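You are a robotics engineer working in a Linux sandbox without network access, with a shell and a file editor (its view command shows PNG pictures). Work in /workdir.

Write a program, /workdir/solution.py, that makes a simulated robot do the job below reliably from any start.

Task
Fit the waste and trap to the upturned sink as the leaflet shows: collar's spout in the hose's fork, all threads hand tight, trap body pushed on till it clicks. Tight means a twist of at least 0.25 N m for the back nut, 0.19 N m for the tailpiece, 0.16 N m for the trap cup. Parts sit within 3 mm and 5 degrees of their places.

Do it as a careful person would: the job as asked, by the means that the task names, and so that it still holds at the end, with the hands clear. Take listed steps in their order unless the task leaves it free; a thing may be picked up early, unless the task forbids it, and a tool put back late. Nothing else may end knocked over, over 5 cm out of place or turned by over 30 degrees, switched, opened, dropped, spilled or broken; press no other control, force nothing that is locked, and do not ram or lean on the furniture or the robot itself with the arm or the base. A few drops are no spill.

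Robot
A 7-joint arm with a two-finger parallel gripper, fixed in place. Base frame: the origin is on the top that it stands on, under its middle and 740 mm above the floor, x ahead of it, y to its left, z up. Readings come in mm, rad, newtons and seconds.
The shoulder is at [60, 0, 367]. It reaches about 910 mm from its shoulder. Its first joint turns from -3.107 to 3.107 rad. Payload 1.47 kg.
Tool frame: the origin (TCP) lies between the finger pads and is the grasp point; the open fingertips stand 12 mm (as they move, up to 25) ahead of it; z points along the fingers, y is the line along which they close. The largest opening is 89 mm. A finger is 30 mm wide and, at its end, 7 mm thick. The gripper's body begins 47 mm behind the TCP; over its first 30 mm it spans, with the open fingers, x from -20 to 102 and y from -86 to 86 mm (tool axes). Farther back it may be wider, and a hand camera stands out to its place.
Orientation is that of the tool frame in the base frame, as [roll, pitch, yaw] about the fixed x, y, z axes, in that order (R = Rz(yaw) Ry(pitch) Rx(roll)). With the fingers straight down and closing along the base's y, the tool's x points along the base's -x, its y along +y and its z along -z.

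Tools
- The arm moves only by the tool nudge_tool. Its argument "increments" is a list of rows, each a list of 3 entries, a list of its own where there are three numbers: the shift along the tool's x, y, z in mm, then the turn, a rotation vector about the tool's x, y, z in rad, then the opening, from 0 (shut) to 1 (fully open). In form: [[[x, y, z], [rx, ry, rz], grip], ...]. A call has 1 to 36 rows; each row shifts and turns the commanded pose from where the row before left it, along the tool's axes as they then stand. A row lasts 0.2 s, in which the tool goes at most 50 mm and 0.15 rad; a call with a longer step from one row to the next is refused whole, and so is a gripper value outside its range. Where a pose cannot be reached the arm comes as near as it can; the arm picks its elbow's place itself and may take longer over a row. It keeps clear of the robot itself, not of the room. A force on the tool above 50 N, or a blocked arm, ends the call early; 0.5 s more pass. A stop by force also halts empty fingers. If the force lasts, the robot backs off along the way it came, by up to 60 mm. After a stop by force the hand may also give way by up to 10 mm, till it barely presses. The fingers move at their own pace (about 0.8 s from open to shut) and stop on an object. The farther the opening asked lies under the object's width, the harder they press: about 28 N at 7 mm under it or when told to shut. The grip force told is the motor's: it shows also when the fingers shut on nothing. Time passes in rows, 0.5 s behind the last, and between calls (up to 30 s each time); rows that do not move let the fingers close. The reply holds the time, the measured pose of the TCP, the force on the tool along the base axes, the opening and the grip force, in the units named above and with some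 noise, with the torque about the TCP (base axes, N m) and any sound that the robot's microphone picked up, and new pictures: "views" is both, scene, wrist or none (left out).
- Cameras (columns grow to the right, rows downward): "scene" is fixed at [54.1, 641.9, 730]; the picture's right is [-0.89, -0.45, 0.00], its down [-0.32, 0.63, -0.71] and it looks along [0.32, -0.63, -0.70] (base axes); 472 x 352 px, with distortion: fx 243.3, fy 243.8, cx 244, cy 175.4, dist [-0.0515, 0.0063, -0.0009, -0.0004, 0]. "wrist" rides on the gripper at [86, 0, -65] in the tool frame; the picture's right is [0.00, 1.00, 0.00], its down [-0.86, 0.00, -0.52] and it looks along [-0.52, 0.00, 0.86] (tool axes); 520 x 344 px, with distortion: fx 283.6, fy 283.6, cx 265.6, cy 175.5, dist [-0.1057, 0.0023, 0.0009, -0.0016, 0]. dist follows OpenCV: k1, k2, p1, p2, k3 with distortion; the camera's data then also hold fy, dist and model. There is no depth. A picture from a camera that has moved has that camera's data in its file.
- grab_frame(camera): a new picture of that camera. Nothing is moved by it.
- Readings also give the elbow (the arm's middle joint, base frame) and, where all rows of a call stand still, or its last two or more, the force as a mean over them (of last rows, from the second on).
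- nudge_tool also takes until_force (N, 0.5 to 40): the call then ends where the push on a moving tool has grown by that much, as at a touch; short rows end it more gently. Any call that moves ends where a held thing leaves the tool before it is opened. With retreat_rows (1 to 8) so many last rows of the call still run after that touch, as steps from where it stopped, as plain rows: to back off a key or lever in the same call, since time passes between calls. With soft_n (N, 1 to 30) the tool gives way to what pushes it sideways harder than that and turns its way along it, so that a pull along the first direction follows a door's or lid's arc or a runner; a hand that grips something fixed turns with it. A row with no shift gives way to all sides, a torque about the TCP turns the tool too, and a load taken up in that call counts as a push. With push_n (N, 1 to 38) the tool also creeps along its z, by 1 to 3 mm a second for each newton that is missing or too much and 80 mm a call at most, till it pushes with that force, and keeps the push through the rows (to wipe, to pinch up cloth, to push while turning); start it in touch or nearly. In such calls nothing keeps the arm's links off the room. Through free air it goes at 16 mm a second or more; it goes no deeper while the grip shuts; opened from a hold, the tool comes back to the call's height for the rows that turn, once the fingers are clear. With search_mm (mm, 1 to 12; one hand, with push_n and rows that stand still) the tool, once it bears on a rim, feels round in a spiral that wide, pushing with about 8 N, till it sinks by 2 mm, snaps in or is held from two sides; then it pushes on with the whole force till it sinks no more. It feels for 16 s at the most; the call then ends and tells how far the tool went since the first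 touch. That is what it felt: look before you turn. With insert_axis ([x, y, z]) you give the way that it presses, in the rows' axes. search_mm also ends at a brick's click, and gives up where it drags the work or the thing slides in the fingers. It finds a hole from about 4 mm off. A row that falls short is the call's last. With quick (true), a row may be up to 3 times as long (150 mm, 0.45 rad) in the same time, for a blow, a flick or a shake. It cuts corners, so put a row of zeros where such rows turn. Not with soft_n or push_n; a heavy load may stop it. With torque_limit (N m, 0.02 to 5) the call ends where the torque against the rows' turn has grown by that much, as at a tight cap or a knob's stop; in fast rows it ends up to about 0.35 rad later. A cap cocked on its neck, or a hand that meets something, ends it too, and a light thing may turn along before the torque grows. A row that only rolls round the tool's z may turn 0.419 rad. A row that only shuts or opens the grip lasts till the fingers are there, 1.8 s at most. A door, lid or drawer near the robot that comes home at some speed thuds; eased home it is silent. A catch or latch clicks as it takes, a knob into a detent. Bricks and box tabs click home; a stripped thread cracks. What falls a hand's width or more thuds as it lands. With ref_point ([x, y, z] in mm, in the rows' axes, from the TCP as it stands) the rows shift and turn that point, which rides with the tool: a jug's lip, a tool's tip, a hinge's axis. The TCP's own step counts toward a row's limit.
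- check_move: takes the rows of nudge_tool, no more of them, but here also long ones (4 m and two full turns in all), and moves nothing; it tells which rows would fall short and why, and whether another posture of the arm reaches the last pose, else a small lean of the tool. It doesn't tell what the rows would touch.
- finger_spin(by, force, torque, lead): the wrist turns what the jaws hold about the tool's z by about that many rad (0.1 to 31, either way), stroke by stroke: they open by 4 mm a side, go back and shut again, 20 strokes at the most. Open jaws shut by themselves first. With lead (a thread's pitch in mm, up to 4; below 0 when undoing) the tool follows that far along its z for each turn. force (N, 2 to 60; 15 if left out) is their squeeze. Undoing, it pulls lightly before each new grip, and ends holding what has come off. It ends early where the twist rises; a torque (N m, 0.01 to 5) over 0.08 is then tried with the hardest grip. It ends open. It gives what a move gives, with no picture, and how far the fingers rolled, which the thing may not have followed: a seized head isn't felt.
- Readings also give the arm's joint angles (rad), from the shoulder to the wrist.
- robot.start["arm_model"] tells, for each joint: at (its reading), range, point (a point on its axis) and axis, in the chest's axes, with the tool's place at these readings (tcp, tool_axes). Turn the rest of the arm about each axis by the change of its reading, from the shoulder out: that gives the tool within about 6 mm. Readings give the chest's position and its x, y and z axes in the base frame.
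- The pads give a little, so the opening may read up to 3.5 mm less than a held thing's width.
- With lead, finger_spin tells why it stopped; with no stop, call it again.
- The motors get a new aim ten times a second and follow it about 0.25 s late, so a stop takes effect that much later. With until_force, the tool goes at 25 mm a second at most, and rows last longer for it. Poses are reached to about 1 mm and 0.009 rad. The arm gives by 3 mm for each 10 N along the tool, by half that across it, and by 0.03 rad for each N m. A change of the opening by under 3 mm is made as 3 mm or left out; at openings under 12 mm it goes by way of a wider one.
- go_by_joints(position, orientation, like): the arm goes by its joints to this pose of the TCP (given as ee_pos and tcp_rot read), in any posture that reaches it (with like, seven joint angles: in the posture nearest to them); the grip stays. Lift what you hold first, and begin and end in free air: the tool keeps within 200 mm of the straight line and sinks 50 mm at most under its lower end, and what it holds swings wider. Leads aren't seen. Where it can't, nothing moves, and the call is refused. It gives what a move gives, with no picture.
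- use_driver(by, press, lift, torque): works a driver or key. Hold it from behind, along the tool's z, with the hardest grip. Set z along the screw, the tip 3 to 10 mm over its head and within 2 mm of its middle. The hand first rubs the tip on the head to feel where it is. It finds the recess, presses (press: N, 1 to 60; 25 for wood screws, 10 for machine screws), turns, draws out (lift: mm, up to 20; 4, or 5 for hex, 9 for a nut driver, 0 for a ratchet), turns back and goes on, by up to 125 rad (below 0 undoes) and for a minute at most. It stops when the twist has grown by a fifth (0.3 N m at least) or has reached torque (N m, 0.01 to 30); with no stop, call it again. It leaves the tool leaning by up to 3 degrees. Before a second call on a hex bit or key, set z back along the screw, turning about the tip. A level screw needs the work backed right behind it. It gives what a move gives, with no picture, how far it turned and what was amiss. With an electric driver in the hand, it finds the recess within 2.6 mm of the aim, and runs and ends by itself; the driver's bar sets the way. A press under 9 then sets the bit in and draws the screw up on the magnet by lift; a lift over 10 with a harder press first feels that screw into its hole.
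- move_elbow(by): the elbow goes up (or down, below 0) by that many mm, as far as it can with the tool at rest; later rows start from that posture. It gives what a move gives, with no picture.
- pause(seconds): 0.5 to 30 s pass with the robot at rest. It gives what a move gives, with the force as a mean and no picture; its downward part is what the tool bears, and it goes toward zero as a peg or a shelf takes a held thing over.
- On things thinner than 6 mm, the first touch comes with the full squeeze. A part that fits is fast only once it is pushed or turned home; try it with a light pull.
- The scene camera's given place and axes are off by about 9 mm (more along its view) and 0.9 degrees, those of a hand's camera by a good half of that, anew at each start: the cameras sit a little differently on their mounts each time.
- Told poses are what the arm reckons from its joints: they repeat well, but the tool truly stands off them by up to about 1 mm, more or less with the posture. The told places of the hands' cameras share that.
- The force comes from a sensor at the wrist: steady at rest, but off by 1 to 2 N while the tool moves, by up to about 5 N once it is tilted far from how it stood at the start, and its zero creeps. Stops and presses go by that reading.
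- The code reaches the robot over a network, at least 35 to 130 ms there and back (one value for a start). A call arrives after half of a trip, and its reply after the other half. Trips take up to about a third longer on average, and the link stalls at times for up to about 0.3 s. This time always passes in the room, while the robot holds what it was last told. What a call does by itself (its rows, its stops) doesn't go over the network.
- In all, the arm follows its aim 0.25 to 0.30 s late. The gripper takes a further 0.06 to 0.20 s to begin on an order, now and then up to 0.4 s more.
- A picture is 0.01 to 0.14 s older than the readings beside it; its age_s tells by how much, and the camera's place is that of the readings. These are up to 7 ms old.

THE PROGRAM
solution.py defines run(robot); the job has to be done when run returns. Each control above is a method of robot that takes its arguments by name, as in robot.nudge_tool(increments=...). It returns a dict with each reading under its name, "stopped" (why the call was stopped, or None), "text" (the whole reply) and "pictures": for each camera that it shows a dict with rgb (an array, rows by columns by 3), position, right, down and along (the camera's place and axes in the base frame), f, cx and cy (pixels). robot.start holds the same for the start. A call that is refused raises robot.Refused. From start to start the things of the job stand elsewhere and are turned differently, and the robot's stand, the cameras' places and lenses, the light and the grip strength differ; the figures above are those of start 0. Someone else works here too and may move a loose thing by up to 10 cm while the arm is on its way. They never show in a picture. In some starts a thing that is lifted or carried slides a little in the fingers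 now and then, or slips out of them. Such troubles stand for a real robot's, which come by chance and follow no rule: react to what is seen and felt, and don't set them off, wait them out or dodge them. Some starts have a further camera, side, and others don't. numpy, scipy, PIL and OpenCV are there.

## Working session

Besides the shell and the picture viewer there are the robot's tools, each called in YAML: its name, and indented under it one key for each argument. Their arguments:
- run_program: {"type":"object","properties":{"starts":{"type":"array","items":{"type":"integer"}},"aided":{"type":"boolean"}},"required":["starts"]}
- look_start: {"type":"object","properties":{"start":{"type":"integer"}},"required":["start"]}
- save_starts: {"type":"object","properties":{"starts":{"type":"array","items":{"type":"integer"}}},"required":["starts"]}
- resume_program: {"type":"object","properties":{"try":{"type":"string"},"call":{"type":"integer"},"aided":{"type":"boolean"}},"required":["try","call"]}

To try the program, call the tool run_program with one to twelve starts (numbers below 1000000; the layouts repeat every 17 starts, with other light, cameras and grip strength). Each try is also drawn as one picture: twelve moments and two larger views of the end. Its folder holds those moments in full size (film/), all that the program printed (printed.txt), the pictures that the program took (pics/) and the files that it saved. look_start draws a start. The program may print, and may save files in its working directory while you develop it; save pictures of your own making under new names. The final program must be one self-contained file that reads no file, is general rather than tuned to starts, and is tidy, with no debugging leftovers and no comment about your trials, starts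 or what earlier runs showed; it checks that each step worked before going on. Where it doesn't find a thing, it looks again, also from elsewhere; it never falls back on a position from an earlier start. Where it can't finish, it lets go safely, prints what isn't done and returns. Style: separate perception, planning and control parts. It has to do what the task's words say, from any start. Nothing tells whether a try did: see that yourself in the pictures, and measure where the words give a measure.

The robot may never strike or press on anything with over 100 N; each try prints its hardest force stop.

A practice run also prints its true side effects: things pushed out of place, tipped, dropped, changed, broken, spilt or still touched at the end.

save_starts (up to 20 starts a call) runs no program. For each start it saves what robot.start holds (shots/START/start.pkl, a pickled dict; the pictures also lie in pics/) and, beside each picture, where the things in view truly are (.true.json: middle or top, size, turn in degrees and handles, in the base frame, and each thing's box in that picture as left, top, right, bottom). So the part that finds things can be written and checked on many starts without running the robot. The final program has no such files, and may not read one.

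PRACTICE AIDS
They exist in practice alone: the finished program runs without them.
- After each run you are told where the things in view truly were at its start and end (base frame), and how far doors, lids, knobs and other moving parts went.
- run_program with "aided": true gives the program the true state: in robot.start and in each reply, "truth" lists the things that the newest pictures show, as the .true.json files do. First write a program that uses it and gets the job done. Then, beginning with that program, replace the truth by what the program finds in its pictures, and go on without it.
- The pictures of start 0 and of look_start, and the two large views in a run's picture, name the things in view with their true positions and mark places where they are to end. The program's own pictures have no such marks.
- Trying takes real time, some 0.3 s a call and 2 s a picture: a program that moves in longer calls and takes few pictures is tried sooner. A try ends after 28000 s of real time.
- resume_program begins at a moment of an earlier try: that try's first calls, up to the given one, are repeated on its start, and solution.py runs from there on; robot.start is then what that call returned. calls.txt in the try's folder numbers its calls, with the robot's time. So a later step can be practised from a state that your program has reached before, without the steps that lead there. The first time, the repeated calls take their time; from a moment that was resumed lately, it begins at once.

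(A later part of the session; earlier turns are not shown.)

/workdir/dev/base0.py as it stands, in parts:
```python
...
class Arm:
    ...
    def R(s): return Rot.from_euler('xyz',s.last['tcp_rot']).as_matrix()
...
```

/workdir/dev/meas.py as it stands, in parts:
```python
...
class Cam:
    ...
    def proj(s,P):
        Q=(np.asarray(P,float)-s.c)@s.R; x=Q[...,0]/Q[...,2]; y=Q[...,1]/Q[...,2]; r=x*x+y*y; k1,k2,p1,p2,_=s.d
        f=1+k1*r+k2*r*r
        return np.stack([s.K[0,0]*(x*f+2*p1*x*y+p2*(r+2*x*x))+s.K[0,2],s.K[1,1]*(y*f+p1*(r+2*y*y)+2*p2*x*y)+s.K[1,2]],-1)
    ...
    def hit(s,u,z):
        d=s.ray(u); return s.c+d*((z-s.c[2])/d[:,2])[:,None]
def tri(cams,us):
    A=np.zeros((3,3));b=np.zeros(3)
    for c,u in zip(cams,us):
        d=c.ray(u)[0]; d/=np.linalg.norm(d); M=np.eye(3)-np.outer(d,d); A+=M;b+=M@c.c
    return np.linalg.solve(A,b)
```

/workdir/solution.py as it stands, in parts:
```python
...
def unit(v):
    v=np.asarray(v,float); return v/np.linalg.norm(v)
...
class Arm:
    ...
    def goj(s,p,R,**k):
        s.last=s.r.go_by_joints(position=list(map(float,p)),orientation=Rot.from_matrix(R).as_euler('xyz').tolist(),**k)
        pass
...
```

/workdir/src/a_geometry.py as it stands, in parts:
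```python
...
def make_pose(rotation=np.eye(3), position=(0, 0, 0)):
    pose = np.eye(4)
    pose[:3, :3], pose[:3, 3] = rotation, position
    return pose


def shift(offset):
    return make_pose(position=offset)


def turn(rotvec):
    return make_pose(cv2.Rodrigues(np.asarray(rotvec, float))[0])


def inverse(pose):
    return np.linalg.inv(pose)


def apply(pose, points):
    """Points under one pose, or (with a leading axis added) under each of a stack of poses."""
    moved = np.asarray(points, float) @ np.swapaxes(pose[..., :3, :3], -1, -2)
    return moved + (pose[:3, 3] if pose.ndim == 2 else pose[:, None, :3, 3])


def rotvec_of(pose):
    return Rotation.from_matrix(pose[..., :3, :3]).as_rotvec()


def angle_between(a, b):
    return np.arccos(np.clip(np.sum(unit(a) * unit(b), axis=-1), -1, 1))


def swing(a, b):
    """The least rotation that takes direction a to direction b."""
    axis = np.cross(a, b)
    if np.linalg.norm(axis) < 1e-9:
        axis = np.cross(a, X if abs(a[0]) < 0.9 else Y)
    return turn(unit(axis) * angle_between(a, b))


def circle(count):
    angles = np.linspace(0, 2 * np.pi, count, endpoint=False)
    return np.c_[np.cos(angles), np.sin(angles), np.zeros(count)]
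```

View /workdir/v/a.png

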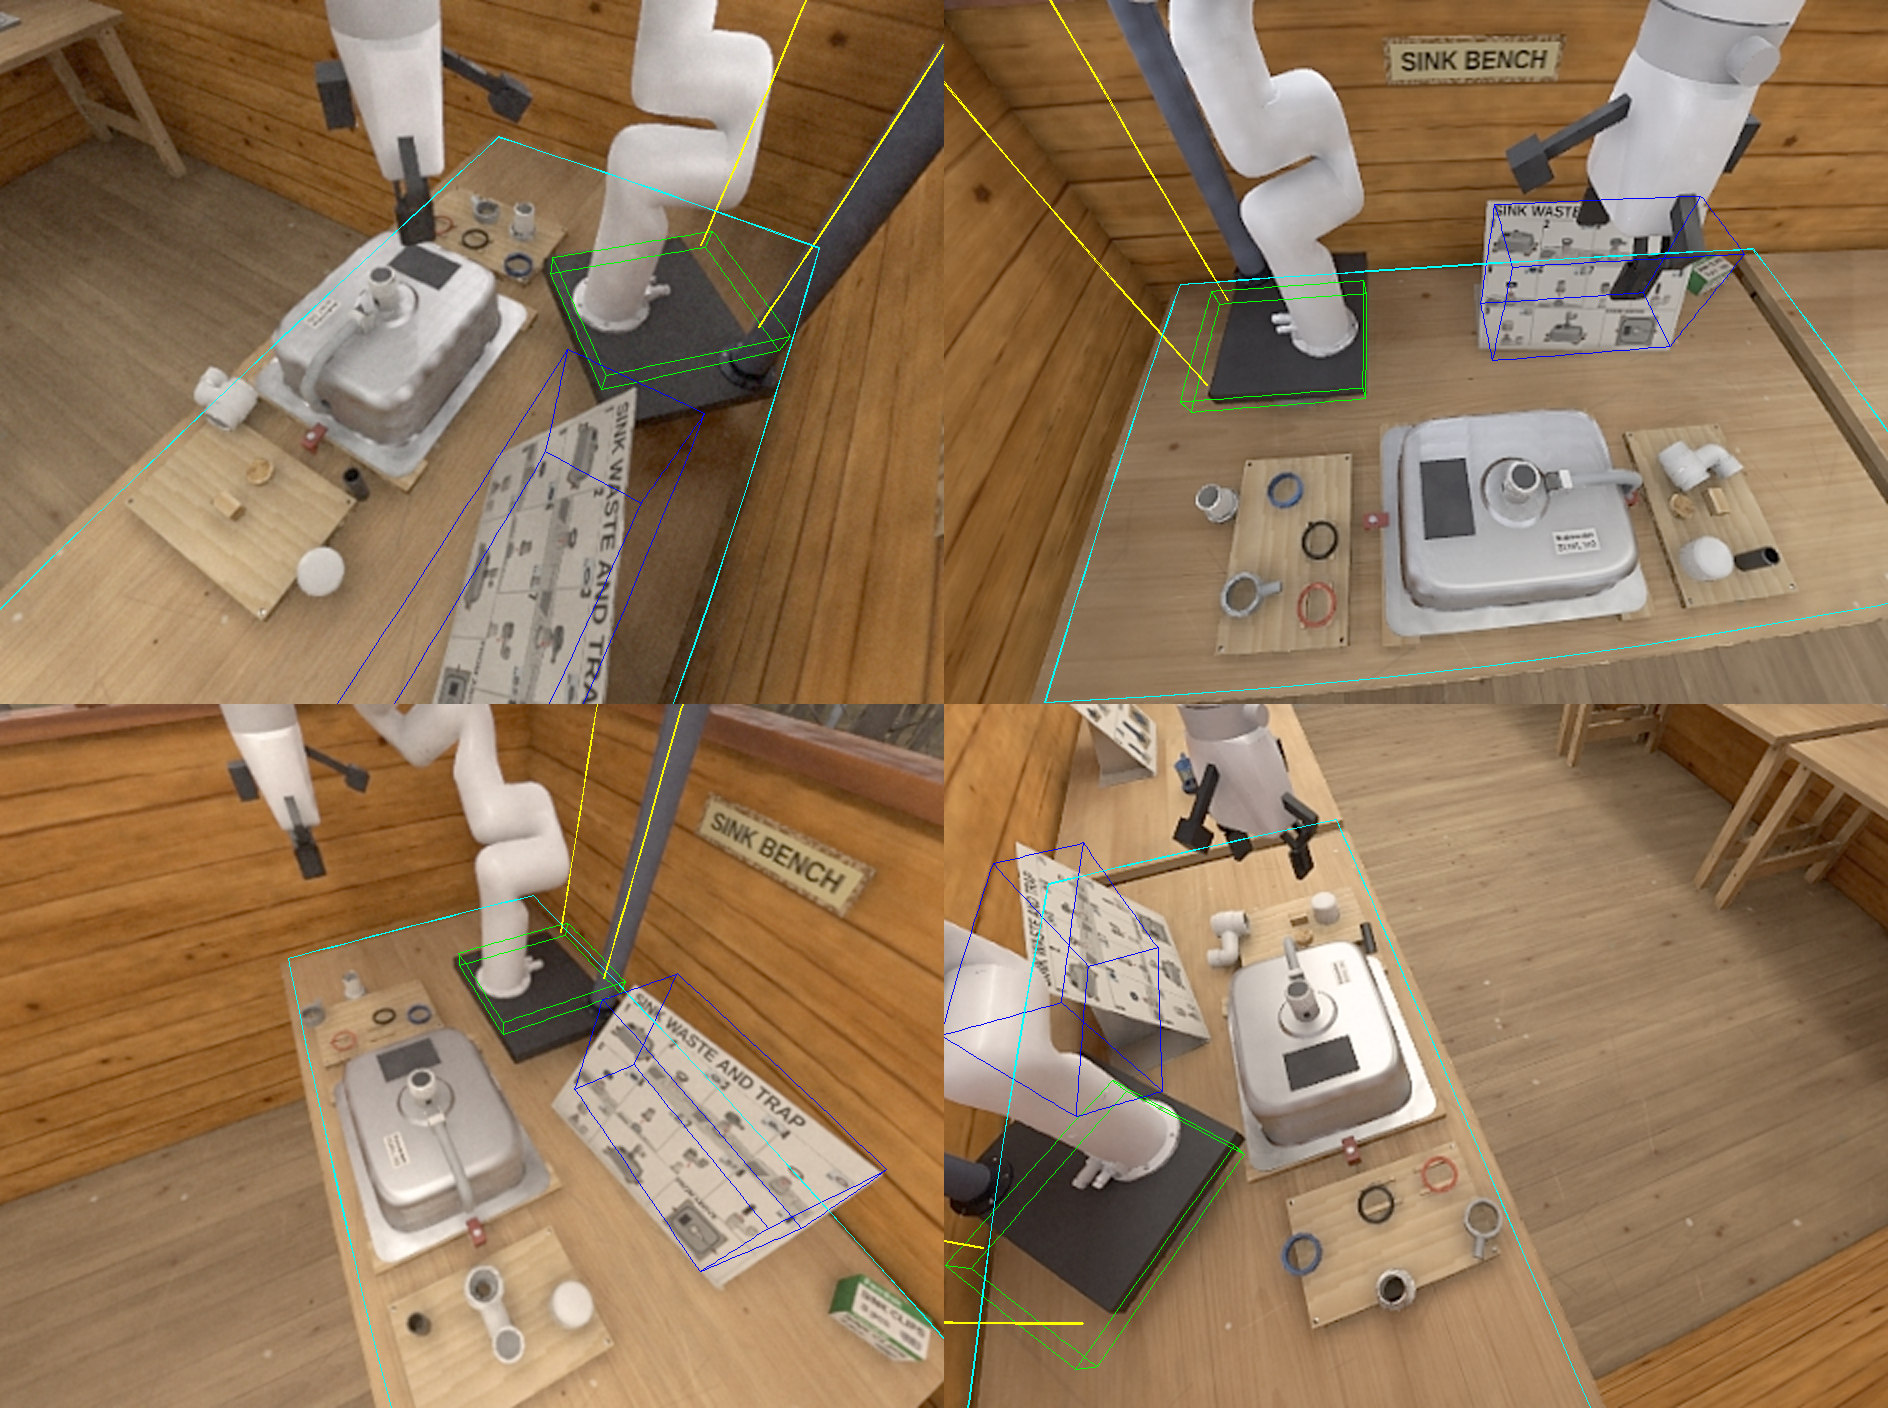

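```bash
cd /workdir && cat > dev/m7.py <<'EOF'
import sys; sys.path.insert(0,'/workdir/dev')
from meas import *
C={s:Cam(pickle.load(open(f'/workdir/shots/{s}/start.pkl','rb'))['pictures']['scene']) for s in (2,12,1,4)}
for n,o in dict(pm={2:(545,258),12:(421,393),1:(455,258),4:(299,431)},mm={2:(683,238),12:(266,400),4:(171,601)},pp={12:(422,255),1:(517,346)},pole={2:(750,365),12:(306,272),1:(605,301),4:(41,481)}).items():
    print(n,tri([C[s] for s in o],[np.array(u)/2 for u in o.values()]),[C[s].hit(np.array(u)/2,100)[0] for s,u in o.items()])
V=pickle.load(open('/workdir/runs/019_start28/views.pkl','rb'))
ims=[]
for v in V:
    if v['cam']!='scene': continue
    c=Cam(v['pic']); p,R=v['p'],v['R']; print(p,v['w'],R.T@(c.c-p))
    m=c.proj(p+R@[0,0,-90]); S=4; 
    im=cv2.warpAffine(v['pic']['rgb'][...,::-1],np.array([[S,0,400-S*m[0]],[0,S,400-S*m[1]]]),(800,800),flags=cv2.INTER_CUBIC); im=(255*(im/255.)**.6).astype(np.uint8)
    f=lambda P:np.round((c.proj(np.array(P,float)@R.T+p)-m)*S+400).astype(np.int32)
    ax=0 if abs((R.T@(c.c-p))[1])>abs((R.T@(c.c-p))[0]) else 1
    for z in range(-200,41,20):
        for a in range(-100,121,20):
            P=[0,0,z];P[ax]=a; cv2.circle(im,tuple(f([P])[0]),3 if a==0 or z%100==0 else 1,(0,255,0),-1)
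    ims.append(im)
cv2.imwrite('/workdir/v/a.png',np.vstack([np.hstack(ims[i:i+2]) for i in range(0,len(ims),2)]))
EOF
python3 dev/m7.py
```

```text
pm [ 141.55 -130.38   86.53] [array([ 142.94, -130.08,  100.  ]), array([ 135.46, -142.18,  100.  ]), array([150.77, -97.03, 100.  ]), array([ 148.82, -133.67,  100.  ])]
mm [-125.85 -126.84   98.57] [array([-125.76, -122.14,  100.  ]), array([-135.12, -132.8 ,  100.  ]), array([-114.27, -124.53,  100.  ])]
pp [135.97 209.55  96.32] [array([136.84, 205.29, 100.  ]), array([137.09, 212.05, 100.  ])]
pole [-98.96 172.36 101.65] [array([-94.85, 166.84, 100.  ]), array([-114.72,  176.96,  100.  ]), array([-100.76,  178.93,  100.  ]), array([-88.83, 174.15, 100.  ])]
[430.4 230.1 289.9] 88.7 [ -27.14 -260.01 -281.57]
[430.3 230.4 289.6] 88.7 [ 259.65  -28.94 -281.73]
[430.3 230.4 289.6] 19.5 [ 259.94  -28.94 -281.47]
[430.2 230.3 290.1] 57.7 [ 115.4   234.37 -281.33]
```

View /workdir/v/a.png

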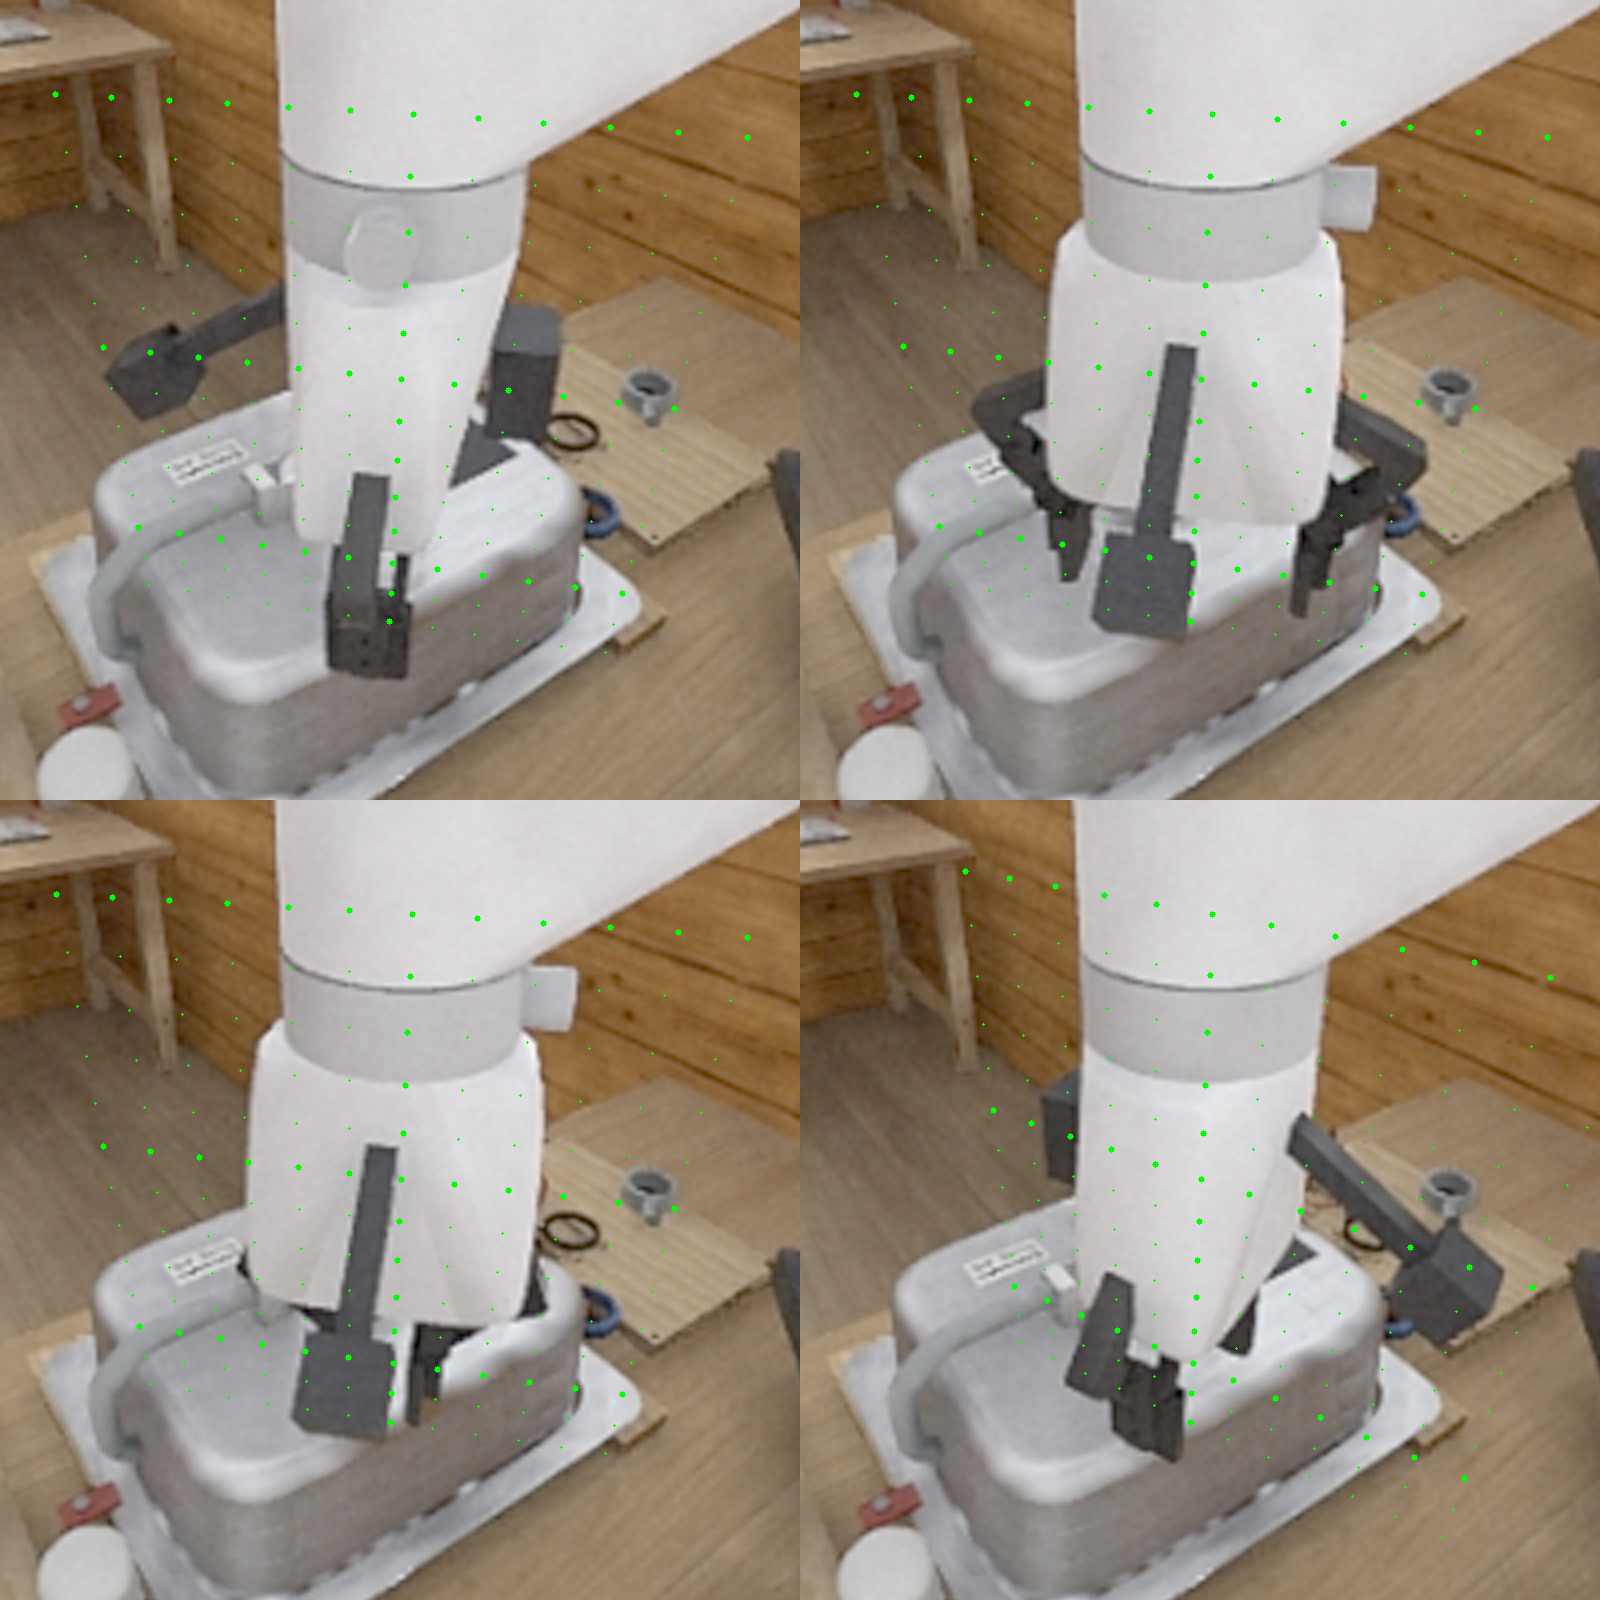

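```bash
cd /workdir
cat > src/b_shapes.py <<'EOF'
class Box:
    """A box with upright edges rounded by the given radius."""

    def __init__(self, xs, ys, zs, rounding=0.0):
        low, high = np.array([xs, ys, zs], float).T
        self.centre, self.half, self.rounding = (low + high) / 2, (high - low) / 2, rounding
        self.radius = np.linalg.norm(self.half)

    def distance(self, points):
        d = np.abs(points - self.centre) - self.half
        flat = corner_distance(d[..., 0] + self.rounding, d[..., 1] + self.rounding)
        return corner_distance(flat - self.rounding, d[..., 2])

    def hull(self):
        ring = circle(16) @ turn(Z * np.pi / 16)[:3, :3]
        ring = np.sign(ring) * (self.half - self.rounding) + self.rounding * ring
        return self.centre + np.vstack([ring - Z * self.half, ring + Z * self.half])


class Tube:
    """A hollow (or, with inner = 0, solid) cylinder from low to high along its axis."""

    def __init__(self, inner, outer, low, high, origin=(0, 0, 0), axis=Z, rims=True):
        self.inner, self.outer, self.low, self.high, self.rims = inner, outer, low, high, rims
        self.origin, self.axis = np.array(origin, float), unit(axis)
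        self.frame = shift(origin) @ swing(Z, self.axis)
        self.centre = self.origin + self.axis * (low + high) / 2
        self.radius = np.hypot(outer, (high - low) / 2)

    def distance(self, points):
        offset = points - self.origin
        height = offset @ self.axis
        radius = np.sqrt(np.maximum(np.sum(offset * offset, axis=-1) - height ** 2, 0))
        wall = np.maximum(radius - self.outer, self.inner - radius if self.inner else -np.inf)
        return corner_distance(wall, np.maximum(self.low - height, height - self.high))

    def rim(self, radius, height, count=16):
        return apply(self.frame, circle(count) * radius + Z * height)

    def hull(self):
        return np.vstack([self.rim(self.outer, self.low), self.rim(self.outer, self.high)])


def corner_distance(a, b):
    """Signed distance to a right-angled corner from the signed distances to its two faces."""
    return np.hypot(np.maximum(a, 0), np.maximum(b, 0)) + np.minimum(np.maximum(a, b), 0)


Solid = namedtuple('Solid', 'pose shapes')


def distance_to(solids, points, horizon=60.0):
    """Signed distance from each point to the nearest solid, cut off at the horizon."""
    flat = points.reshape(-1, 3)
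    nearest = np.full(len(flat), horizon)
    for pose, shapes in solids:
        local = apply(inverse(pose), flat)
        low, high = local.min(axis=0) - horizon, local.max(axis=0) + horizon
        for shape in shapes:
            if np.all((shape.centre + shape.radius > low) & (shape.centre - shape.radius < high)):
                nearest = np.minimum(nearest, shape.distance(local))
    return nearest.reshape(points.shape[:-1])


# The bench, in the sink's frame: the origin on the table under the waste, x toward the hose.
SINK_TOP = 133.0
WASTE_TOP = 197.3
WASTE_BORE = 16.85
PAD = Box((-135.15, -64.85), (-55.15, 55.15), (130, SINK_TOP))
SINK = [Box((-168, 168), (-138, 138), (0, SINK_TOP), 40), Box((-200, 200), (-168, 168), (0, 16), 25),
        Tube(0, 46, 130, 138), Tube(0, 21.5, 130, 198),
        Box((44, 82), (-15, 15), (130, 168)), Box((80, 192), (-11, 11), (70, 168)),
        Box((-236, -190), (-13, 13), (0, 36)), Box((190, 236), (-13, 13), (0, 36))]
WOODWORK = [Box((-700, 780), (-225, 620), (-40, 0)),
            Box((-435, -248), (-168, 120), (0, 18)), Box((255, 448), (-168, 120), (0, 18)),
            Box((-321, -315), (-55, 5), (18, 26)), Box((-285, -279), (-55, 5), (18, 26)),
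            Box((-321, -315), (-145, -85), (18, 26)), Box((-285, -279), (-145, -85), (18, 26)),
            Tube(0, 19, 18, 34, (300, -25, 0)), Box((340, 360), (-42, -8), (18, 41))]
ROOM = [Box((0, 460), (285, 510), (0, 345)),
        Box((-800, 800), (620, 700), (0, 1500)), Box((-800, -710), (-800, 700), (0, 1500))]
ROBOT_STAND = [Box((-130, 142), (-133, 212), (0, 100)), Tube(0, 66, 100, 400, (60, 0, 0)),
               Tube(0, 33, 100, 1500, (-100, 172, 0))]


# The hand, in the tool's frame.
FULLY_OPEN = 89.0
CAMERA = make_pose(np.c_[Y, unit([-0.857, 0, -0.516]), unit([-0.516, 0, 0.857])], (86, 0, -65))


def fingertip(opening):
    """How far the fingertips stand ahead of the TCP: they swing forward as they close."""
    return np.sqrt(55 ** 2 - (35.465 - (FULLY_OPEN - opening) / 2) ** 2) - 30.04


def finger_shapes(opening):
    half, tip = opening / 2, fingertip(opening)
    return [Box((-x, x), sorted((side * (half + near), side * (half + far))), (tip + back, tip + front))
            for side in (-1, 1)
            for x, near, far, back, front in ((15, 0, 7, -18, 0), (15, 0, 12, -38, -18),
                                              (17, 2, 22, -52, -38), (17, 4, 36, -70, -52))]


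def finger_balls(opening):
    """Balls (x, y, z, radius) that cover both fingers."""
    half, tip = opening / 2, fingertip(opening)
    rows = [(3.5, -3.5, 3.5, 5), (3.5, -10, 3.5, 5), (4.5, -17, 4.5, 4), (6, -26, 6, 3), (7, -35, 7, 3),
            (12, -45, 10, 2), (22, -58, 13, 2), (26, -70, 14, 2)]
    return np.array([(x, side * (half + out), tip + back, radius)
                     for side in (-1, 1) for out, back, radius, count in rows
                     for x in np.linspace(-1, 1, count) * max(15 - radius, 4)])


PALM_BALLS = np.array([(0, y, -68, 21) for y in (-36, -18, 0, 18, 36)]
                      + [(0, y, z, r) for y in (-26, 0, 26) for z, r in ((-98, 28), (-130, 36))]
                      + [(0, 0, -170, 50), (-44, 0, -84, 19), (-44, 0, -106, 19),
                         (90, 0, -72, 22), (98, 0, -86, 25), (68, 0, -104, 12), (48, 0, -116, 12)], float)


def hand_balls(opening):
    return np.vstack([finger_balls(opening), PALM_BALLS])


EOF
cat > src/d_camera.py <<'EOF'
# ======================================================================================
# Perception
# ======================================================================================

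class View:
    """One picture with its camera; mount corrects the camera's told place."""

    def __init__(self, picture, mount=np.eye(4), tool=None, opening=None):
        self.rgb = np.asarray(picture['rgb'])[..., :3].astype(np.float32)
        self.told = make_pose(np.c_[picture['right'], picture['down'], picture['along']], picture['position'])
        self.focal = np.array([picture['f'], picture.get('fy', picture['f'])], float)
        self.middle = np.array([picture['cx'], picture['cy']], float)
        self.distortion = np.array(picture.get('dist', np.zeros(5)), float)
        self.tool, self.opening = tool, opening
        self.smooth = cv2.GaussianBlur(self.rgb, (0, 0), 0.8)
        self.remount(mount)

    def remount(self, mount):
        pose = self.told @ mount
        self.eye, self.axes = pose[:3, 3], pose[:3, :3]

    def project(self, points):
        local = (points - self.eye) @ self.axes
        flat = local[..., :2] / np.maximum(local[..., 2:], 1e-3)
        flat = flat * np.minimum(1, 1.7 / (np.linalg.norm(flat, axis=-1, keepdims=True) + 1e-9))
        x, y = flat[..., 0], flat[..., 1]
        k1, k2, p1, p2, k3 = self.distortion
        r2 = x * x + y * y
        scale = 1 + r2 * (k1 + r2 * (k2 + r2 * k3))
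        bent = np.stack([x * scale + 2 * p1 * x * y + p2 * (r2 + 2 * x * x),
                         y * scale + p1 * (r2 + 2 * y * y) + 2 * p2 * x * y], axis=-1)
        return bent * self.focal + self.middle

    def rays(self, pixels):
        matrix = np.array([[self.focal[0], 0, self.middle[0]], [0, self.focal[1], self.middle[1]], [0, 0, 1]])
        flat = cv2.undistortPoints(np.asarray(pixels, float).reshape(-1, 1, 2), matrix, self.distortion)[:, 0]
        return unit(np.c_[flat, np.ones(len(flat))] @ self.axes.T)

    def contains(self, pixels, margin=3):
        size = np.array(self.rgb.shape[1::-1])
        return np.all((pixels > margin) & (pixels < size - 1 - margin), axis=-1)

    def fingers(self):
        return [] if self.tool is None else [Solid(self.tool, finger_shapes(self.opening))]

    def cover(self, solids, grow=2):
        """The mask of the pixels that the solids cover."""
        mask = np.zeros(self.rgb.shape[:2], np.uint8)
        for pose, shapes in solids:
            for shape in shapes:
                points = apply(pose, shape.hull())
                between = (points[:, None] + points[None]).reshape(-1, 3) / 2
                between = between[(between - self.eye) @ self.axes[:, 2] > 20]
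                if len(between):
                    cv2.fillConvexPoly(mask, cv2.convexHull(np.rint(self.project(between)).astype(np.int32)), 1)
        return cv2.dilate(mask, np.ones((2 * grow + 1, 2 * grow + 1), np.uint8)) > 0


def sample(image, pixels):
    """Interpolated image values at an array of pixels."""
    count = pixels.size // 2
    grid = np.zeros((-(-count // 1024) * 1024, 2), np.float32)
    grid[:count] = pixels.reshape(-1, 2)
    values = cv2.remap(image, grid.reshape(-1, 1024, 2), None, cv2.INTER_LINEAR, borderMode=cv2.BORDER_REPLICATE)
    return values.reshape(len(grid), -1)[:count].reshape(pixels.shape[:-1] + image.shape[2:])


def ramp(values, zero, one):
    return np.clip((values - zero) / (one - zero), 0, 1)


def edge_normals(view, points, tangents, outward):
    """Pixels of edge points, and the edges' normals in the picture, pointing outward."""
    pixels = view.project(points)
    along = unit(view.project(points + 0.1 * tangents) - pixels)
    normals = np.c_[along[:, 1], -along[:, 0]]
    facing = np.sum((view.project(points + 0.1 * outward) - pixels) * normals, axis=1)
    return pixels, normals * np.where(facing < 0, -1, 1)[:, None]


def steps_across(image, pixels, normals, reach):
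    """Offsets along the normals, and how the image changes over one pixel at each of them."""
    offsets = np.arange(-reach - 0.5, reach + 0.51, 0.25)
    profile = sample(image, pixels[:, None] + offsets[None, :, None] * normals[:, None])
    return offsets[2:-2], profile[:, 4:] - profile[:, :-4]


def peak_offsets(offsets, strength):
    """Where each row of strength peaks, to a fraction of a step, and how high."""
    top = strength.max(axis=1)
    near = np.abs(offsets - offsets[strength.argmax(axis=1)][:, None]) < 1.6
    weight = np.maximum(strength - 0.6 * top[:, None], 0) * near + 1e-9 * near
    return weight @ offsets / weight.sum(axis=1), top


def match_sink(view):
    """Likely poses of the sink, best first: a steel top with the dark pad on it, seen from above."""
    cell = 4.0
    xs, ys = np.arange(-400, 950, cell), np.arange(-900, 900, cell)
    pixels = view.project(np.stack(np.broadcast_arrays(xs[None], ys[:, None], SINK_TOP), axis=-1))
    colour = view.smooth + 6
    light = np.log(colour.mean(axis=2))
    neutral = ramp(np.log(colour[..., 0] / colour[..., 2]), 0.45, 0.2) * ~view.cover(view.fingers())
    bright = ramp(light - np.percentile(light, 95), -1.2, -0.6)
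    steel, dark = (sample((neutral * share).astype(np.float32), pixels) * view.contains(pixels, 0)
                   for share in (bright, 1 - bright))
    gx, gy = np.meshgrid(*[np.arange(-66, 67) * cell] * 2)

    def response(image, *regions):
        kernel = sum(weight * region / region.sum() for weight, region in regions)
        return cv2.filter2D(image, -1, kernel.astype(np.float32), borderType=cv2.BORDER_CONSTANT)

    found = []
    for yaw in np.radians(np.arange(0, 360, 5)):
        u, v = gx * np.cos(yaw) + gy * np.sin(yaw), np.abs(gy * np.cos(yaw) - gx * np.sin(yaw))
        pad = (np.abs(u - PAD.centre[0]) < PAD.half[0]) & (v < PAD.half[1])
        border = (np.abs(u - PAD.centre[0]) < 52) & (v < 75) & ~pad
        top = (np.abs(u) < 150) & (v < 120) & (np.hypot(u, v) > 45) & ~pad
        around = (np.abs(u) < 205) & (v < 175) & ((np.abs(u) > 165) | (v > 135))
        score = (response(steel, (1, top), (1, border), (-1, pad), (-0.5, around))
                 + response(dark, (1, pad), (-1, border)))
        row, column = np.unravel_index(score.argmax(), score.shape)
        found.append((score[row, column], shift((xs[column], ys[row], 0)) @ turn(Z * yaw)))
    distinct = []
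    for _, pose in sorted(found, key=lambda item: -item[0]):
        if all(np.linalg.norm(pose[:3, 3] - other[:3, 3]) > 100 for other in distinct):
            distinct.append(pose)
    return distinct[:3]


def sink_marks():
    """Points on the edges of the waste's dark bore and of the dark pad, with outward normals."""
    points, outward = [circle(40) * WASTE_BORE + Z * WASTE_TOP], [circle(40)]
    for normal in circle(4):
        along = np.outer(np.linspace(-0.8, 0.8, 10), np.cross(Z, normal))
        points.append(PAD.centre + PAD.half * (normal + along + Z))
        outward.append(np.tile(normal, (10, 1)))
    return np.vstack(points), np.vstack(outward)


def calibrate(views, sink):
    """Fits the sink's pose and the hand camera's mount to the sink's marks.

    Returns both, and for each view the share of its marks that lie on an edge.
    """
    points, outward = sink_marks()
    free = [~view.cover(view.fingers(), 6) for view in views]

    def unpack(x):
        mount = shift(x[3:6]) @ turn(x[6:] / 300)
        for view in views:
            view.remount(mount)
        return sink @ shift((x[0], x[1], 0)) @ turn(Z * x[2] / 100), mount

    def misses(x, edges):
        placed = apply(unpack(x)[0], points)
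        return [np.sum((view.project(placed[keep]) - at) * normals, axis=1)
                for view, (keep, at, normals) in zip(views, edges)]

    x = np.zeros(9)
    for reach in (16, 10, 5, 3, 2, 2):
        pose, edges = unpack(x)[0], []
        out = outward @ pose[:3, :3].T
        for view, clear in zip(views, free):
            pixels, normals = edge_normals(view, apply(pose, points), np.cross(Z, out), out)
            offset, _ = peak_offsets(*steps_across(view.smooth.mean(axis=2), pixels, normals, reach))
            keep = view.contains(pixels, 6) & (sample(clear.astype(np.float32), pixels) > 0.5)
            edges.append((keep, (pixels + offset[:, None] * normals)[keep], normals[keep]))
        x = least_squares(lambda p: np.concatenate(misses(p, edges) + [0.02 * p[:3], 0.15 * p[3:]]), x,
                          loss='cauchy', f_scale=reach / 5).x
    shares = [np.sum(np.abs(miss) < 0.8) / max(len(miss), 50) for miss in misses(x, edges)]
    return (*unpack(x), shares)


EOF
cat > src/f_kinematics.py <<'EOF'
# ======================================================================================
# Planning
# ======================================================================================

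JOINT_POINTS = np.array([[60, 0, 367], [60, 0, 367], [60, 0, 660], [112.5, 0, 660],
                         [35, 0, 1002.6], [35, 0, 1002.6], [-41, 0, 1099.6]])
JOINT_AXES = np.array([Z, Y, Z, Y, Z, Y, Z])
JOINT_RANGE = np.array([[-2.9, 2.9], [-1.3, 1.9], [-2.9, 2.9], [0.2, 2.95], [-2.9, 2.9], [-1.3, 2.4], [-2.95, 2.95]])
TOOL_AT_ZERO = make_pose(np.diag([-1, -1, 1]), (-41, 0, 1249.4))
LINK_BALLS = {2: [(60, 0, 560, 60), (85, 0, 640, 75)], 3: [(40, 0, 700, 65), (35, 0, 790, 50), (35, 0, 870, 48)],
              4: [(35, 0, 940, 58), (35, 0, 1002, 65)], 5: [(-41, 0, 1002, 48), (-41, 0, 1050, 44)]}


def link_poses(joints):
    """For rows of joint angles, how each of the seven links has moved from the zero posture."""
    links, pose = [], np.eye(4)
    for point, axis, angles in zip(JOINT_POINTS, JOINT_AXES, joints.T):
        step = np.tile(np.eye(4), (len(joints), 1, 1))
        a, b = (0, 1) if axis[2] else (2, 0)
        step[:, a, a] = step[:, b, b] = np.cos(angles)
        step[:, b, a], step[:, a, b] = np.sin(angles), -np.sin(angles)
        step[:, :3, 3] = point - step[:, :3, :3] @ point
        pose = pose @ step
        links.append(pose)
    return links


def tool_poses(joints):
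    return link_poses(joints)[-1] @ TOOL_AT_ZERO


def solve_joints(targets, start=None):
    """Elbow-up joint angles for a stack of tool poses, and which of them are reached."""
    if start is None:
        wrist = targets[:, :3, 3] - 250 * targets[:, :3, 2] - JOINT_POINTS[0]
        joints = np.tile([0, 0.2, 0, 1.4, 0, 1.2, 0], (len(targets), 1))
        joints[:, 0] = np.arctan2(wrist[:, 1], wrist[:, 0])
        twist = np.swapaxes(tool_poses(joints), 1, 2) @ targets
        joints[:, 6] = np.arctan2(twist[:, 1, 0] - twist[:, 0, 1], twist[:, 0, 0] + twist[:, 1, 1])
    else:
        joints = np.broadcast_to(start, (len(targets), 7)).copy()
    for step in range(24):
        links = link_poses(joints)
        tool = links[-1] @ TOOL_AT_ZERO
        error = np.c_[(targets - tool)[:, :3, 3] / 300, rotvec_of(targets @ np.swapaxes(tool, 1, 2))]
        axes = np.stack([link[:, :3, :3] @ axis for link, axis in zip(links, JOINT_AXES)], axis=1)
        points = np.stack([apply(link, [point])[:, 0] for link, point in zip(links, JOINT_POINTS)], axis=1)
        transposed = np.concatenate([np.cross(axes, tool[:, None, :3, 3] - points) / 300, axes], axis=2)
        jacobian = np.swapaxes(transposed, 1, 2)
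        relax = -joints[..., None] * np.array([0, 0, 0.5, 0, 0.1, 0, 0])[:, None] * (start is None and step < 14)
        change = relax + transposed @ np.linalg.solve(jacobian @ transposed + 1e-3 * np.eye(6),
                                                      error[..., None] - jacobian @ relax)
        joints += change[..., 0] * np.minimum(1, 0.4 / (np.abs(change).max(axis=1) + 1e-9))
        joints[:, :6] = np.clip(joints[:, :6], *JOINT_RANGE[:6].T)
    if start is None:
        joints[:, 6] = (joints[:, 6] + np.pi) % (2 * np.pi) - np.pi
    return joints, (np.linalg.norm(error, axis=1) < 2e-3) & (np.abs(joints[:, 6]) < JOINT_RANGE[6, 1])


def ball_clearance(poses, balls, solids):
    """For a stack of poses, the least gap between the balls that ride with them and the solids."""
    return (distance_to(solids, apply(poses, balls[:, :3]), 120.0) - balls[:, 3]).min(axis=1)


def arm_clearance(joints, solids):
    links = link_poses(joints)
    return np.min([ball_clearance(links[link], np.array(balls, float), solids)
                   for link, balls in LINK_BALLS.items()], axis=0)


def clearance(joints, balls, solids):
    return np.minimum(arm_clearance(joints, solids), ball_clearance(tool_poses(joints), balls, solids))


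def effort(joints):
    """A cost for postures that are stretched, folded or twisted."""
    outside = np.maximum(np.abs(joints - [0, 0.3, 0, 1.5, 0, 1.0, 0]) - [2.2, 1.0, 0.3, 1.0, 0.8, 0.9, 2.6], 0)
    return outside.sum(axis=1)


def tool_down(yaw, lean=(0, 0, 0)):
    """A tool pointing down with its x at the given heading, then leant by a rotation vector in its axes."""
    return turn(Z * yaw) @ turn(X * np.pi) @ turn(lean)


def plan_path(start, goal, balls, solids):
    """Postures to pass through, goal last, so that joint moves between them stay clear."""
    ends = np.array([start, goal])
    wanted = min(30, clearance(ends, balls, solids).min() - 4)
    options = [[], []]
    for vias, end, pose in zip(options, ends, tool_poses(ends)):
        inward = unit((JOINT_POINTS[0] - pose[:3, 3]) * (1, 1, 0))
        lifts = [shift(Z * up + inward * back) @ pose for up in (70, 150, 250, 350) for back in (0, 0.5 * up)]
        joints, reached = solve_joints(np.array(lifts), end)
        vias += [[]] + [[posture] for posture in joints[reached]]
    paths = [np.array([start, *first, *last, goal]) for first in options[0] for last in options[1]]
    paths.sort(key=lambda path: np.abs(np.diff(path, axis=0)[:, :6]).max(axis=1).sum() + 0.2 * len(path))
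    best, best_gap = None, -np.inf
    for path in paths:
        along = np.vstack([np.linspace(a, b, 20) for a, b in zip(path, path[1:])])
        gap = clearance(along, balls, solids).min()
        if gap > best_gap:
            best, best_gap = path, gap
        if gap >= wanted:
            break
    return best[1:] if best_gap > min(wanted, 5) else None


def plan_views(targets, distance, joints, solids, apart=0.6):
    """Postures that show the hand camera each target from the distance, from different sides."""
    leans = [(0, 0, 0), (0, 0.3, 0), (0, -0.25, 0), (0.3, 0.15, 0), (-0.3, 0.15, 0), (0, 0.54, 0)]
    turned = np.array([tool_down(yaw, lean) for yaw in np.radians(np.arange(0, 360, 15)) for lean in leans])
    sight = turned[:, :3, :3] @ unit(CAMERA[:3, 2] - 0.1 * CAMERA[:3, 1])
    chosen, sights = [], []
    for target in targets:
        poses = turned.copy()
        poses[:, :3, 3] = target - distance * sight - turned[:, :3, :3] @ CAMERA[:3, 3]
        options, reached = solve_joints(poses)
        gap = clearance(options, hand_balls(FULLY_OPEN), solids)
        line = target - sight[:, None] * np.linspace(70, distance, 10)[:, None]
        cost = (effort(options) + 0.25 * np.abs(options - joints).max(axis=1) + 3 * (1 + sight[:, 2])
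                + 3 * ramp(distance_to(solids, line).min(axis=1), 35, 0) + ramp(gap, 45, 20))
        for earlier in sights:
            cost += 4 * ramp(angle_between(sight, earlier), apart, 0)
        cost[~reached | (gap < 20)] = np.inf
        best = cost.argmin()
        if np.isfinite(cost[best]):
            joints = options[best]
            chosen.append(joints)
            sights.append(sight[best])
    return chosen


EOF
cat > src/h_control.py <<'EOF'
# ======================================================================================
# Control
# ======================================================================================

class Setback(Exception):
    """A step did not go as planned, and can be tried again."""


class Arm:
    """The robot's controls in terms of poses, with the newest readings."""

    def __init__(self, robot):
        self.robot, self.reading = robot, robot.start
        self.asked_opening = FULLY_OPEN
        self.mount = np.eye(4)

    @property
    def pose(self):
        return make_pose(Rotation.from_euler('xyz', self.reading['tcp_rot']).as_matrix(), self.reading['ee_pos'])

    @property
    def joints(self):
        return np.array(self.reading['joint angles'], float)

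    @property
    def opening(self):
        return float(self.reading['width'])

    def row(self, offset=(0, 0, 0), rotvec=(0, 0, 0)):
        return [[float(v) for v in offset], [float(v) for v in rotvec], float(self.asked_opening / FULLY_OPEN)]

    def nudge(self, rows, views='none', **options):
        """Runs the rows; tells whether something stopped them."""
        for first in range(0, len(rows), 36):
            self.reading = self.robot.nudge_tool(increments=rows[first:first + 36], views=views, **options)
            if self.reading['stopped']:
                return True
        return False

    def move(self, target, step=25.0, **options):
        """A straight move of the tool; tells whether something stopped it."""
        relative = inverse(self.pose) @ target
        offset, rotvec = relative[:3, 3], rotvec_of(relative)
        count = int(np.ceil(max(np.linalg.norm(offset) / step, np.linalg.norm(rotvec) / 0.12, 1)))
        rows = [self.row(offset @ turn(rotvec * i / count)[:3, :3] / count, rotvec / count) for i in range(count)]
        return self.nudge(rows, **options)

    def set_opening(self, opening):
        self.asked_opening = float(np.clip(opening, 0, FULLY_OPEN))
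        self.nudge([self.row()])

    def swing_to(self, joints):
        """A joint move in short legs, so that the arm keeps to the planned line."""
        count = int(np.ceil(np.max(np.abs(joints - self.joints) / [0.7, 0.6, 0.8, 0.8, 1.5, 1.2, 3.0])))
        legs = np.linspace(self.joints, joints, count + 1)[1:]
        for leg, pose in zip(legs, tool_poses(legs)):
            try:
                self.reading = self.robot.go_by_joints(
                    position=pose[:3, 3].tolist(), like=leg.tolist(),
                    orientation=Rotation.from_matrix(pose[:3, :3]).as_euler('xyz').tolist())
            except self.robot.Refused as refusal:
                raise Setback(f'the arm cannot go there ({refusal})')
            if self.reading['stopped']:
                raise Setback(f'the arm was stopped on its way ({self.reading["stopped"]})')

    def look(self):
        self.nudge([self.row()], views='wrist')
        return View(self.reading['pictures']['wrist'], self.mount, self.pose, self.opening)


EOF
cat > dev/build.py <<'EOF'
import sys,glob
# build.py [tail]  -> solution.py ; dev/lib.py (no tail)
src=''.join(open(f).read() for f in sorted(glob.glob('/workdir/src/*.py'))).rstrip()+'\n'
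open('/workdir/dev/lib.py','w').write(src)
if len(sys.argv)>1 and sys.argv[1]=='lib': sys.exit()
for t in sys.argv[1:]: src+='\n\n'+open(f'/workdir/dev/tail_{t}.py').read()
open('/workdir/solution.py','w').write(src)
EOF
cat > dev/tail_survey.py <<'EOF'
import pickle,time
def run(robot):
    arm=Arm(robot); out=[]
    def truth():
        T={}
        for cam in ('scene','wrist'):
            for t in robot.grab_frame(camera=cam).get('truth',[]): T[t['name']]=t
        return T
    def go(q,solids):
        path=plan_path(arm.joints,q,hand_balls(FULLY_OPEN),solids)
        for p in path: arm.swing_to(p)
    def shot(tag):
        v=arm.look(); out.append(dict(tag=tag,pic=arm.reading['pictures']['wrist'],tool=arm.pose,w=arm.opening,q=arm.joints,truth=arm.reading.get('truth'))); return v
    T={t['name']:t for t in robot.start['truth']}
    sink=match_sink(View(robot.start['pictures']['scene']))[0]
    def world(sink): return [Solid(sink,SINK+WOODWORK+ROOM+[Box((-500,500),(-230,200),(0,100))]),Solid(np.eye(4),ROBOT_STAND)]
    solids=world(sink)
    for q in plan_views([apply(sink,(-20,0,150))],330,arm.joints,solids): go(q,solids); v=shot('first')
    s2=match_sink(v)[0]; s3,m,sh=calibrate([v],s2); print(sink[:2,3],s2[:2,3],s3[:2,3].round(1),sh)
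    sink=s3; solids=world(sink); views=[v]
    for q in plan_views(apply(sink,[(-40,45,165),(-90,0,165),(-40,-45,165),(0,0,165)]),235,arm.joints,solids,0.7): go(q,solids); views.append(shot('cal'))
    sink,arm.mount,sh=calibrate(views,sink); print('sink',sink[:2,3].round(2),np.degrees(rotvec_of(sink)).round(2),'mount',arm.mount[:3,3].round(2),np.degrees(rotvec_of(arm.mount)).round(2),np.round(sh,2),arm.reading['clock'])
    solids=world(sink)
    for side in (-1,1):
        for q in plan_views(apply(sink,[(side*335,v,30) for v in (-70,-30,20)]),370,arm.joints,solids,0.5): go(q,solids); shot('survey%d'%side)
        for name,t in T.items():
            if apply(inverse(sink),t['centre'])[0]*side>0:
                for q in plan_views([np.array(t['centre'])]*2,215,arm.joints,solids,0.8): go(q,solids); shot(name)
    print(arm.reading['clock'],len(out))
    pickle.dump(dict(views=out,sink=sink,mount=arm.mount,truth=T),open('views.pkl','wb'))
EOF
python3 dev/build.py survey && cat > dev/t1.py <<'EOF'
import sys,time; sys.path.insert(0,'/workdir/dev')
from lib import *
np.set_printoptions(precision=2,suppress=True,linewidth=160)
sink=shift((502,18,0))@turn(Z*np.pi/4)
solids=[Solid(sink,SINK+WOODWORK+ROOM),Solid(np.eye(4),ROBOT_STAND)]
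q0=np.array([1.239, -0.682, -0.695, 2.325, -0.422, 1.393, -2.395]); print(tool_poses(q0[None]))
for tg,d in ((apply(sink,[(-40,45,165),(-90,0,165),(-40,-45,165),(0,0,165)]),235),(apply(sink,[(335,v,30) for v in (-70,-30,20)]),370),(apply(sink,[(-335,v,30) for v in (-70,-30,20)]),370),([np.array([810,223,44.])]*2,215)):
    t=time.time(); Q=plan_views(tg,d,q0,solids); print(time.time()-t); 
    for q in Q:
        t=time.time(); p=plan_path(q0,q,hand_balls(89),solids); T=tool_poses(q[None])[0]; print(q,T[:3,3],(T@CAMERA)[:3,2],len(p),round(time.time()-t,2)); q0=q
EOF
python3 dev/t1.py
```

```text
[[[ -1.     0.    -0.   375.92]
  [  0.     1.    -0.   109.01]
  [  0.    -0.    -1.   381.25]
  [  0.     0.     0.     1.  ]]]
0.27100610733032227
[-0.06 -0.4  -0.03  2.57  0.29  0.73 -2.56] [456.71  -4.12 310.11] [ 0.56 -0.24 -0.79] 1 0.05
[-0.3  -0.39 -0.04  2.57  0.36  0.76 -1.1 ] [442.65 -89.75 306.32] [-0.17 -0.1  -0.98] 1 0.04
[ 0.01 -0.02  0.    2.18 -0.15  0.82 -0.36] [549.35 -16.81 304.2 ] [-0.32 -0.32 -0.89] 1 0.04
[ 0.22 -0.17  0.01  2.35 -0.28  0.79 -1.  ] [502.    68.59 304.2 ] [ 0.1  -0.63 -0.77] 1 0.04
0.21821236610412598
[0.28 0.73 0.   1.09 0.   1.24 0.01] [714.54 185.6  298.27] [-0.44 -0.11 -0.89] 1 0.04
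[0.05 0.96 0.04 0.78 0.21 1.37 1.54] [760.09  96.9  273.12] [-0.02  0.7  -0.71] 1 0.04
[0.33 0.37 0.   1.73 0.05 0.97 2.91] [606.3  200.64 273.12] [ 0.48  0.32 -0.82] 1 0.04Traceback (most recent call last):
  File "/workdir/dev/t1.py", line 8, in <module>
    t=time.time(); Q=plan_views(tg,d,q0,solids); print(time.time()-t);
                     ~~~~~~~~~~^^^^^^^^^^^^^^^^
  File "/workdir/dev/lib.py", line 485, in plan_views
    options, reached = solve_joints(poses)
                       ~~~~~~~~~~~~^^^^^^^
  File "/workdir/dev/lib.py", line 412, in solve_joints
    error = np.c_[(targets - tool)[:, :3, 3] / 300, rotvec_of(targets @ np.swapaxes(tool, 1, 2))]
                                                    ~~~~~~~~~^^^^^^^^^^^^^^^^^^^^^^^^^^^^^^^^^^^
  File "/workdir/dev/lib.py", line 52, in rotvec_of
    return Rotation.from_matrix(pose[..., :3, :3]).as_rotvec()
           ~~~~~~~~~~~~~~~~~~~~^^^^^^^^^^^^^^^^^^^
  File "scipy/spatial/transform/_rotation.pyx", line 1143, in scipy.spatial.transform._rotation.Rotation.from_matrix
ValueError: Non-positive determinant (left-handed or null coordinate frame) in rotation matrix 40: [[  63199.38  -59460.3   112311.35]
 [ -63952.22   60169.03 -113650.6 ]
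 [  79788.01  -75068.52  141794.15]].
```

```bash
cd /workdir && sed -i 's|rotvec_of(targets @ np.swapaxes(tool, 1, 2))\]|rotvec_of(targets @ inverse(tool))]|; s|twist = np.swapaxes(tool_poses(joints), 1, 2) @ targets|twist = inverse(tool_poses(joints)) @ targets|' src/f_kinematics.py && python3 dev/build.py survey && python3 dev/t1.py
```

```text
[[[ -1.     0.    -0.   375.92]
  [  0.     1.    -0.   109.01]
  [  0.    -0.    -1.   381.25]
  [  0.     0.     0.     1.  ]]]
0.18857789039611816
[-0.1  -0.02 -0.    2.09  0.19  1.31 -2.53] [462.84   0.59 310.11] [ 0.17 -0.17 -0.97] 1 0.03
[-0.39 -0.19 -0.01  2.32  0.37  1.11 -0.84] [442.65 -89.75 306.32] [-0.44  0.16 -0.88] 1 0.03
[ 0.03  0.26 -0.01  1.76 -0.12  1.35 -0.46] [549.35 -16.81 304.2 ] [-0.62 -0.36 -0.7 ] 1 0.03
[ 0.27 -0.   -0.    2.11 -0.27  1.11 -1.18] [502.    68.59 304.2 ] [ 0.   -0.71 -0.7 ] 1 0.03
0.1395416259765625
[ 0.18  0.44  0.05  1.75  0.3   0.46 -0.54] [722.18 167.16 298.27] [-0. -0. -1.] 1 0.03
[ 0.57  0.59 -0.03  1.42 -0.24  1.02 -1.96] [641.65 302.05 273.12] [ 0.62 -0.36 -0.7 ] 1 0.04
[0.1  0.78 0.04 1.1  0.24 1.25 1.62] [724.74 132.26 273.12] [-0.    0.71 -0.7 ] 1 0.03
0.17173385620117188
[-0.44  0.15 -0.01  1.95 -0.34  1.47  2.54] [ 388.45 -248.59  298.27] [ 0.  0. -1.] 1 0.05
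[-1.11 -0.08 -0.    2.2   0.09  1.35  2.26] [ 234.57 -310.    295.04] [ 0.44  0.16 -0.88] 1 0.05
[-1.12 -0.02 -0.    2.2   0.12  1.19  0.39] [ 250.98 -341.5   273.12] [ 0.    0.71 -0.7 ] 1 0.04
0.10390424728393555
[ 0.21  1.03  0.04  1.02  0.17  0.85 -0.65] [787.05 200.05 169.32] [-0.17 -0.17 -0.97] 1 0.03
[ 0.39  1.21 -0.04  0.65 -0.18  1.13 -2.17] [777.24 241.91 167.8 ] [ 0.62 -0.36 -0.7 ] 1 0.03
```

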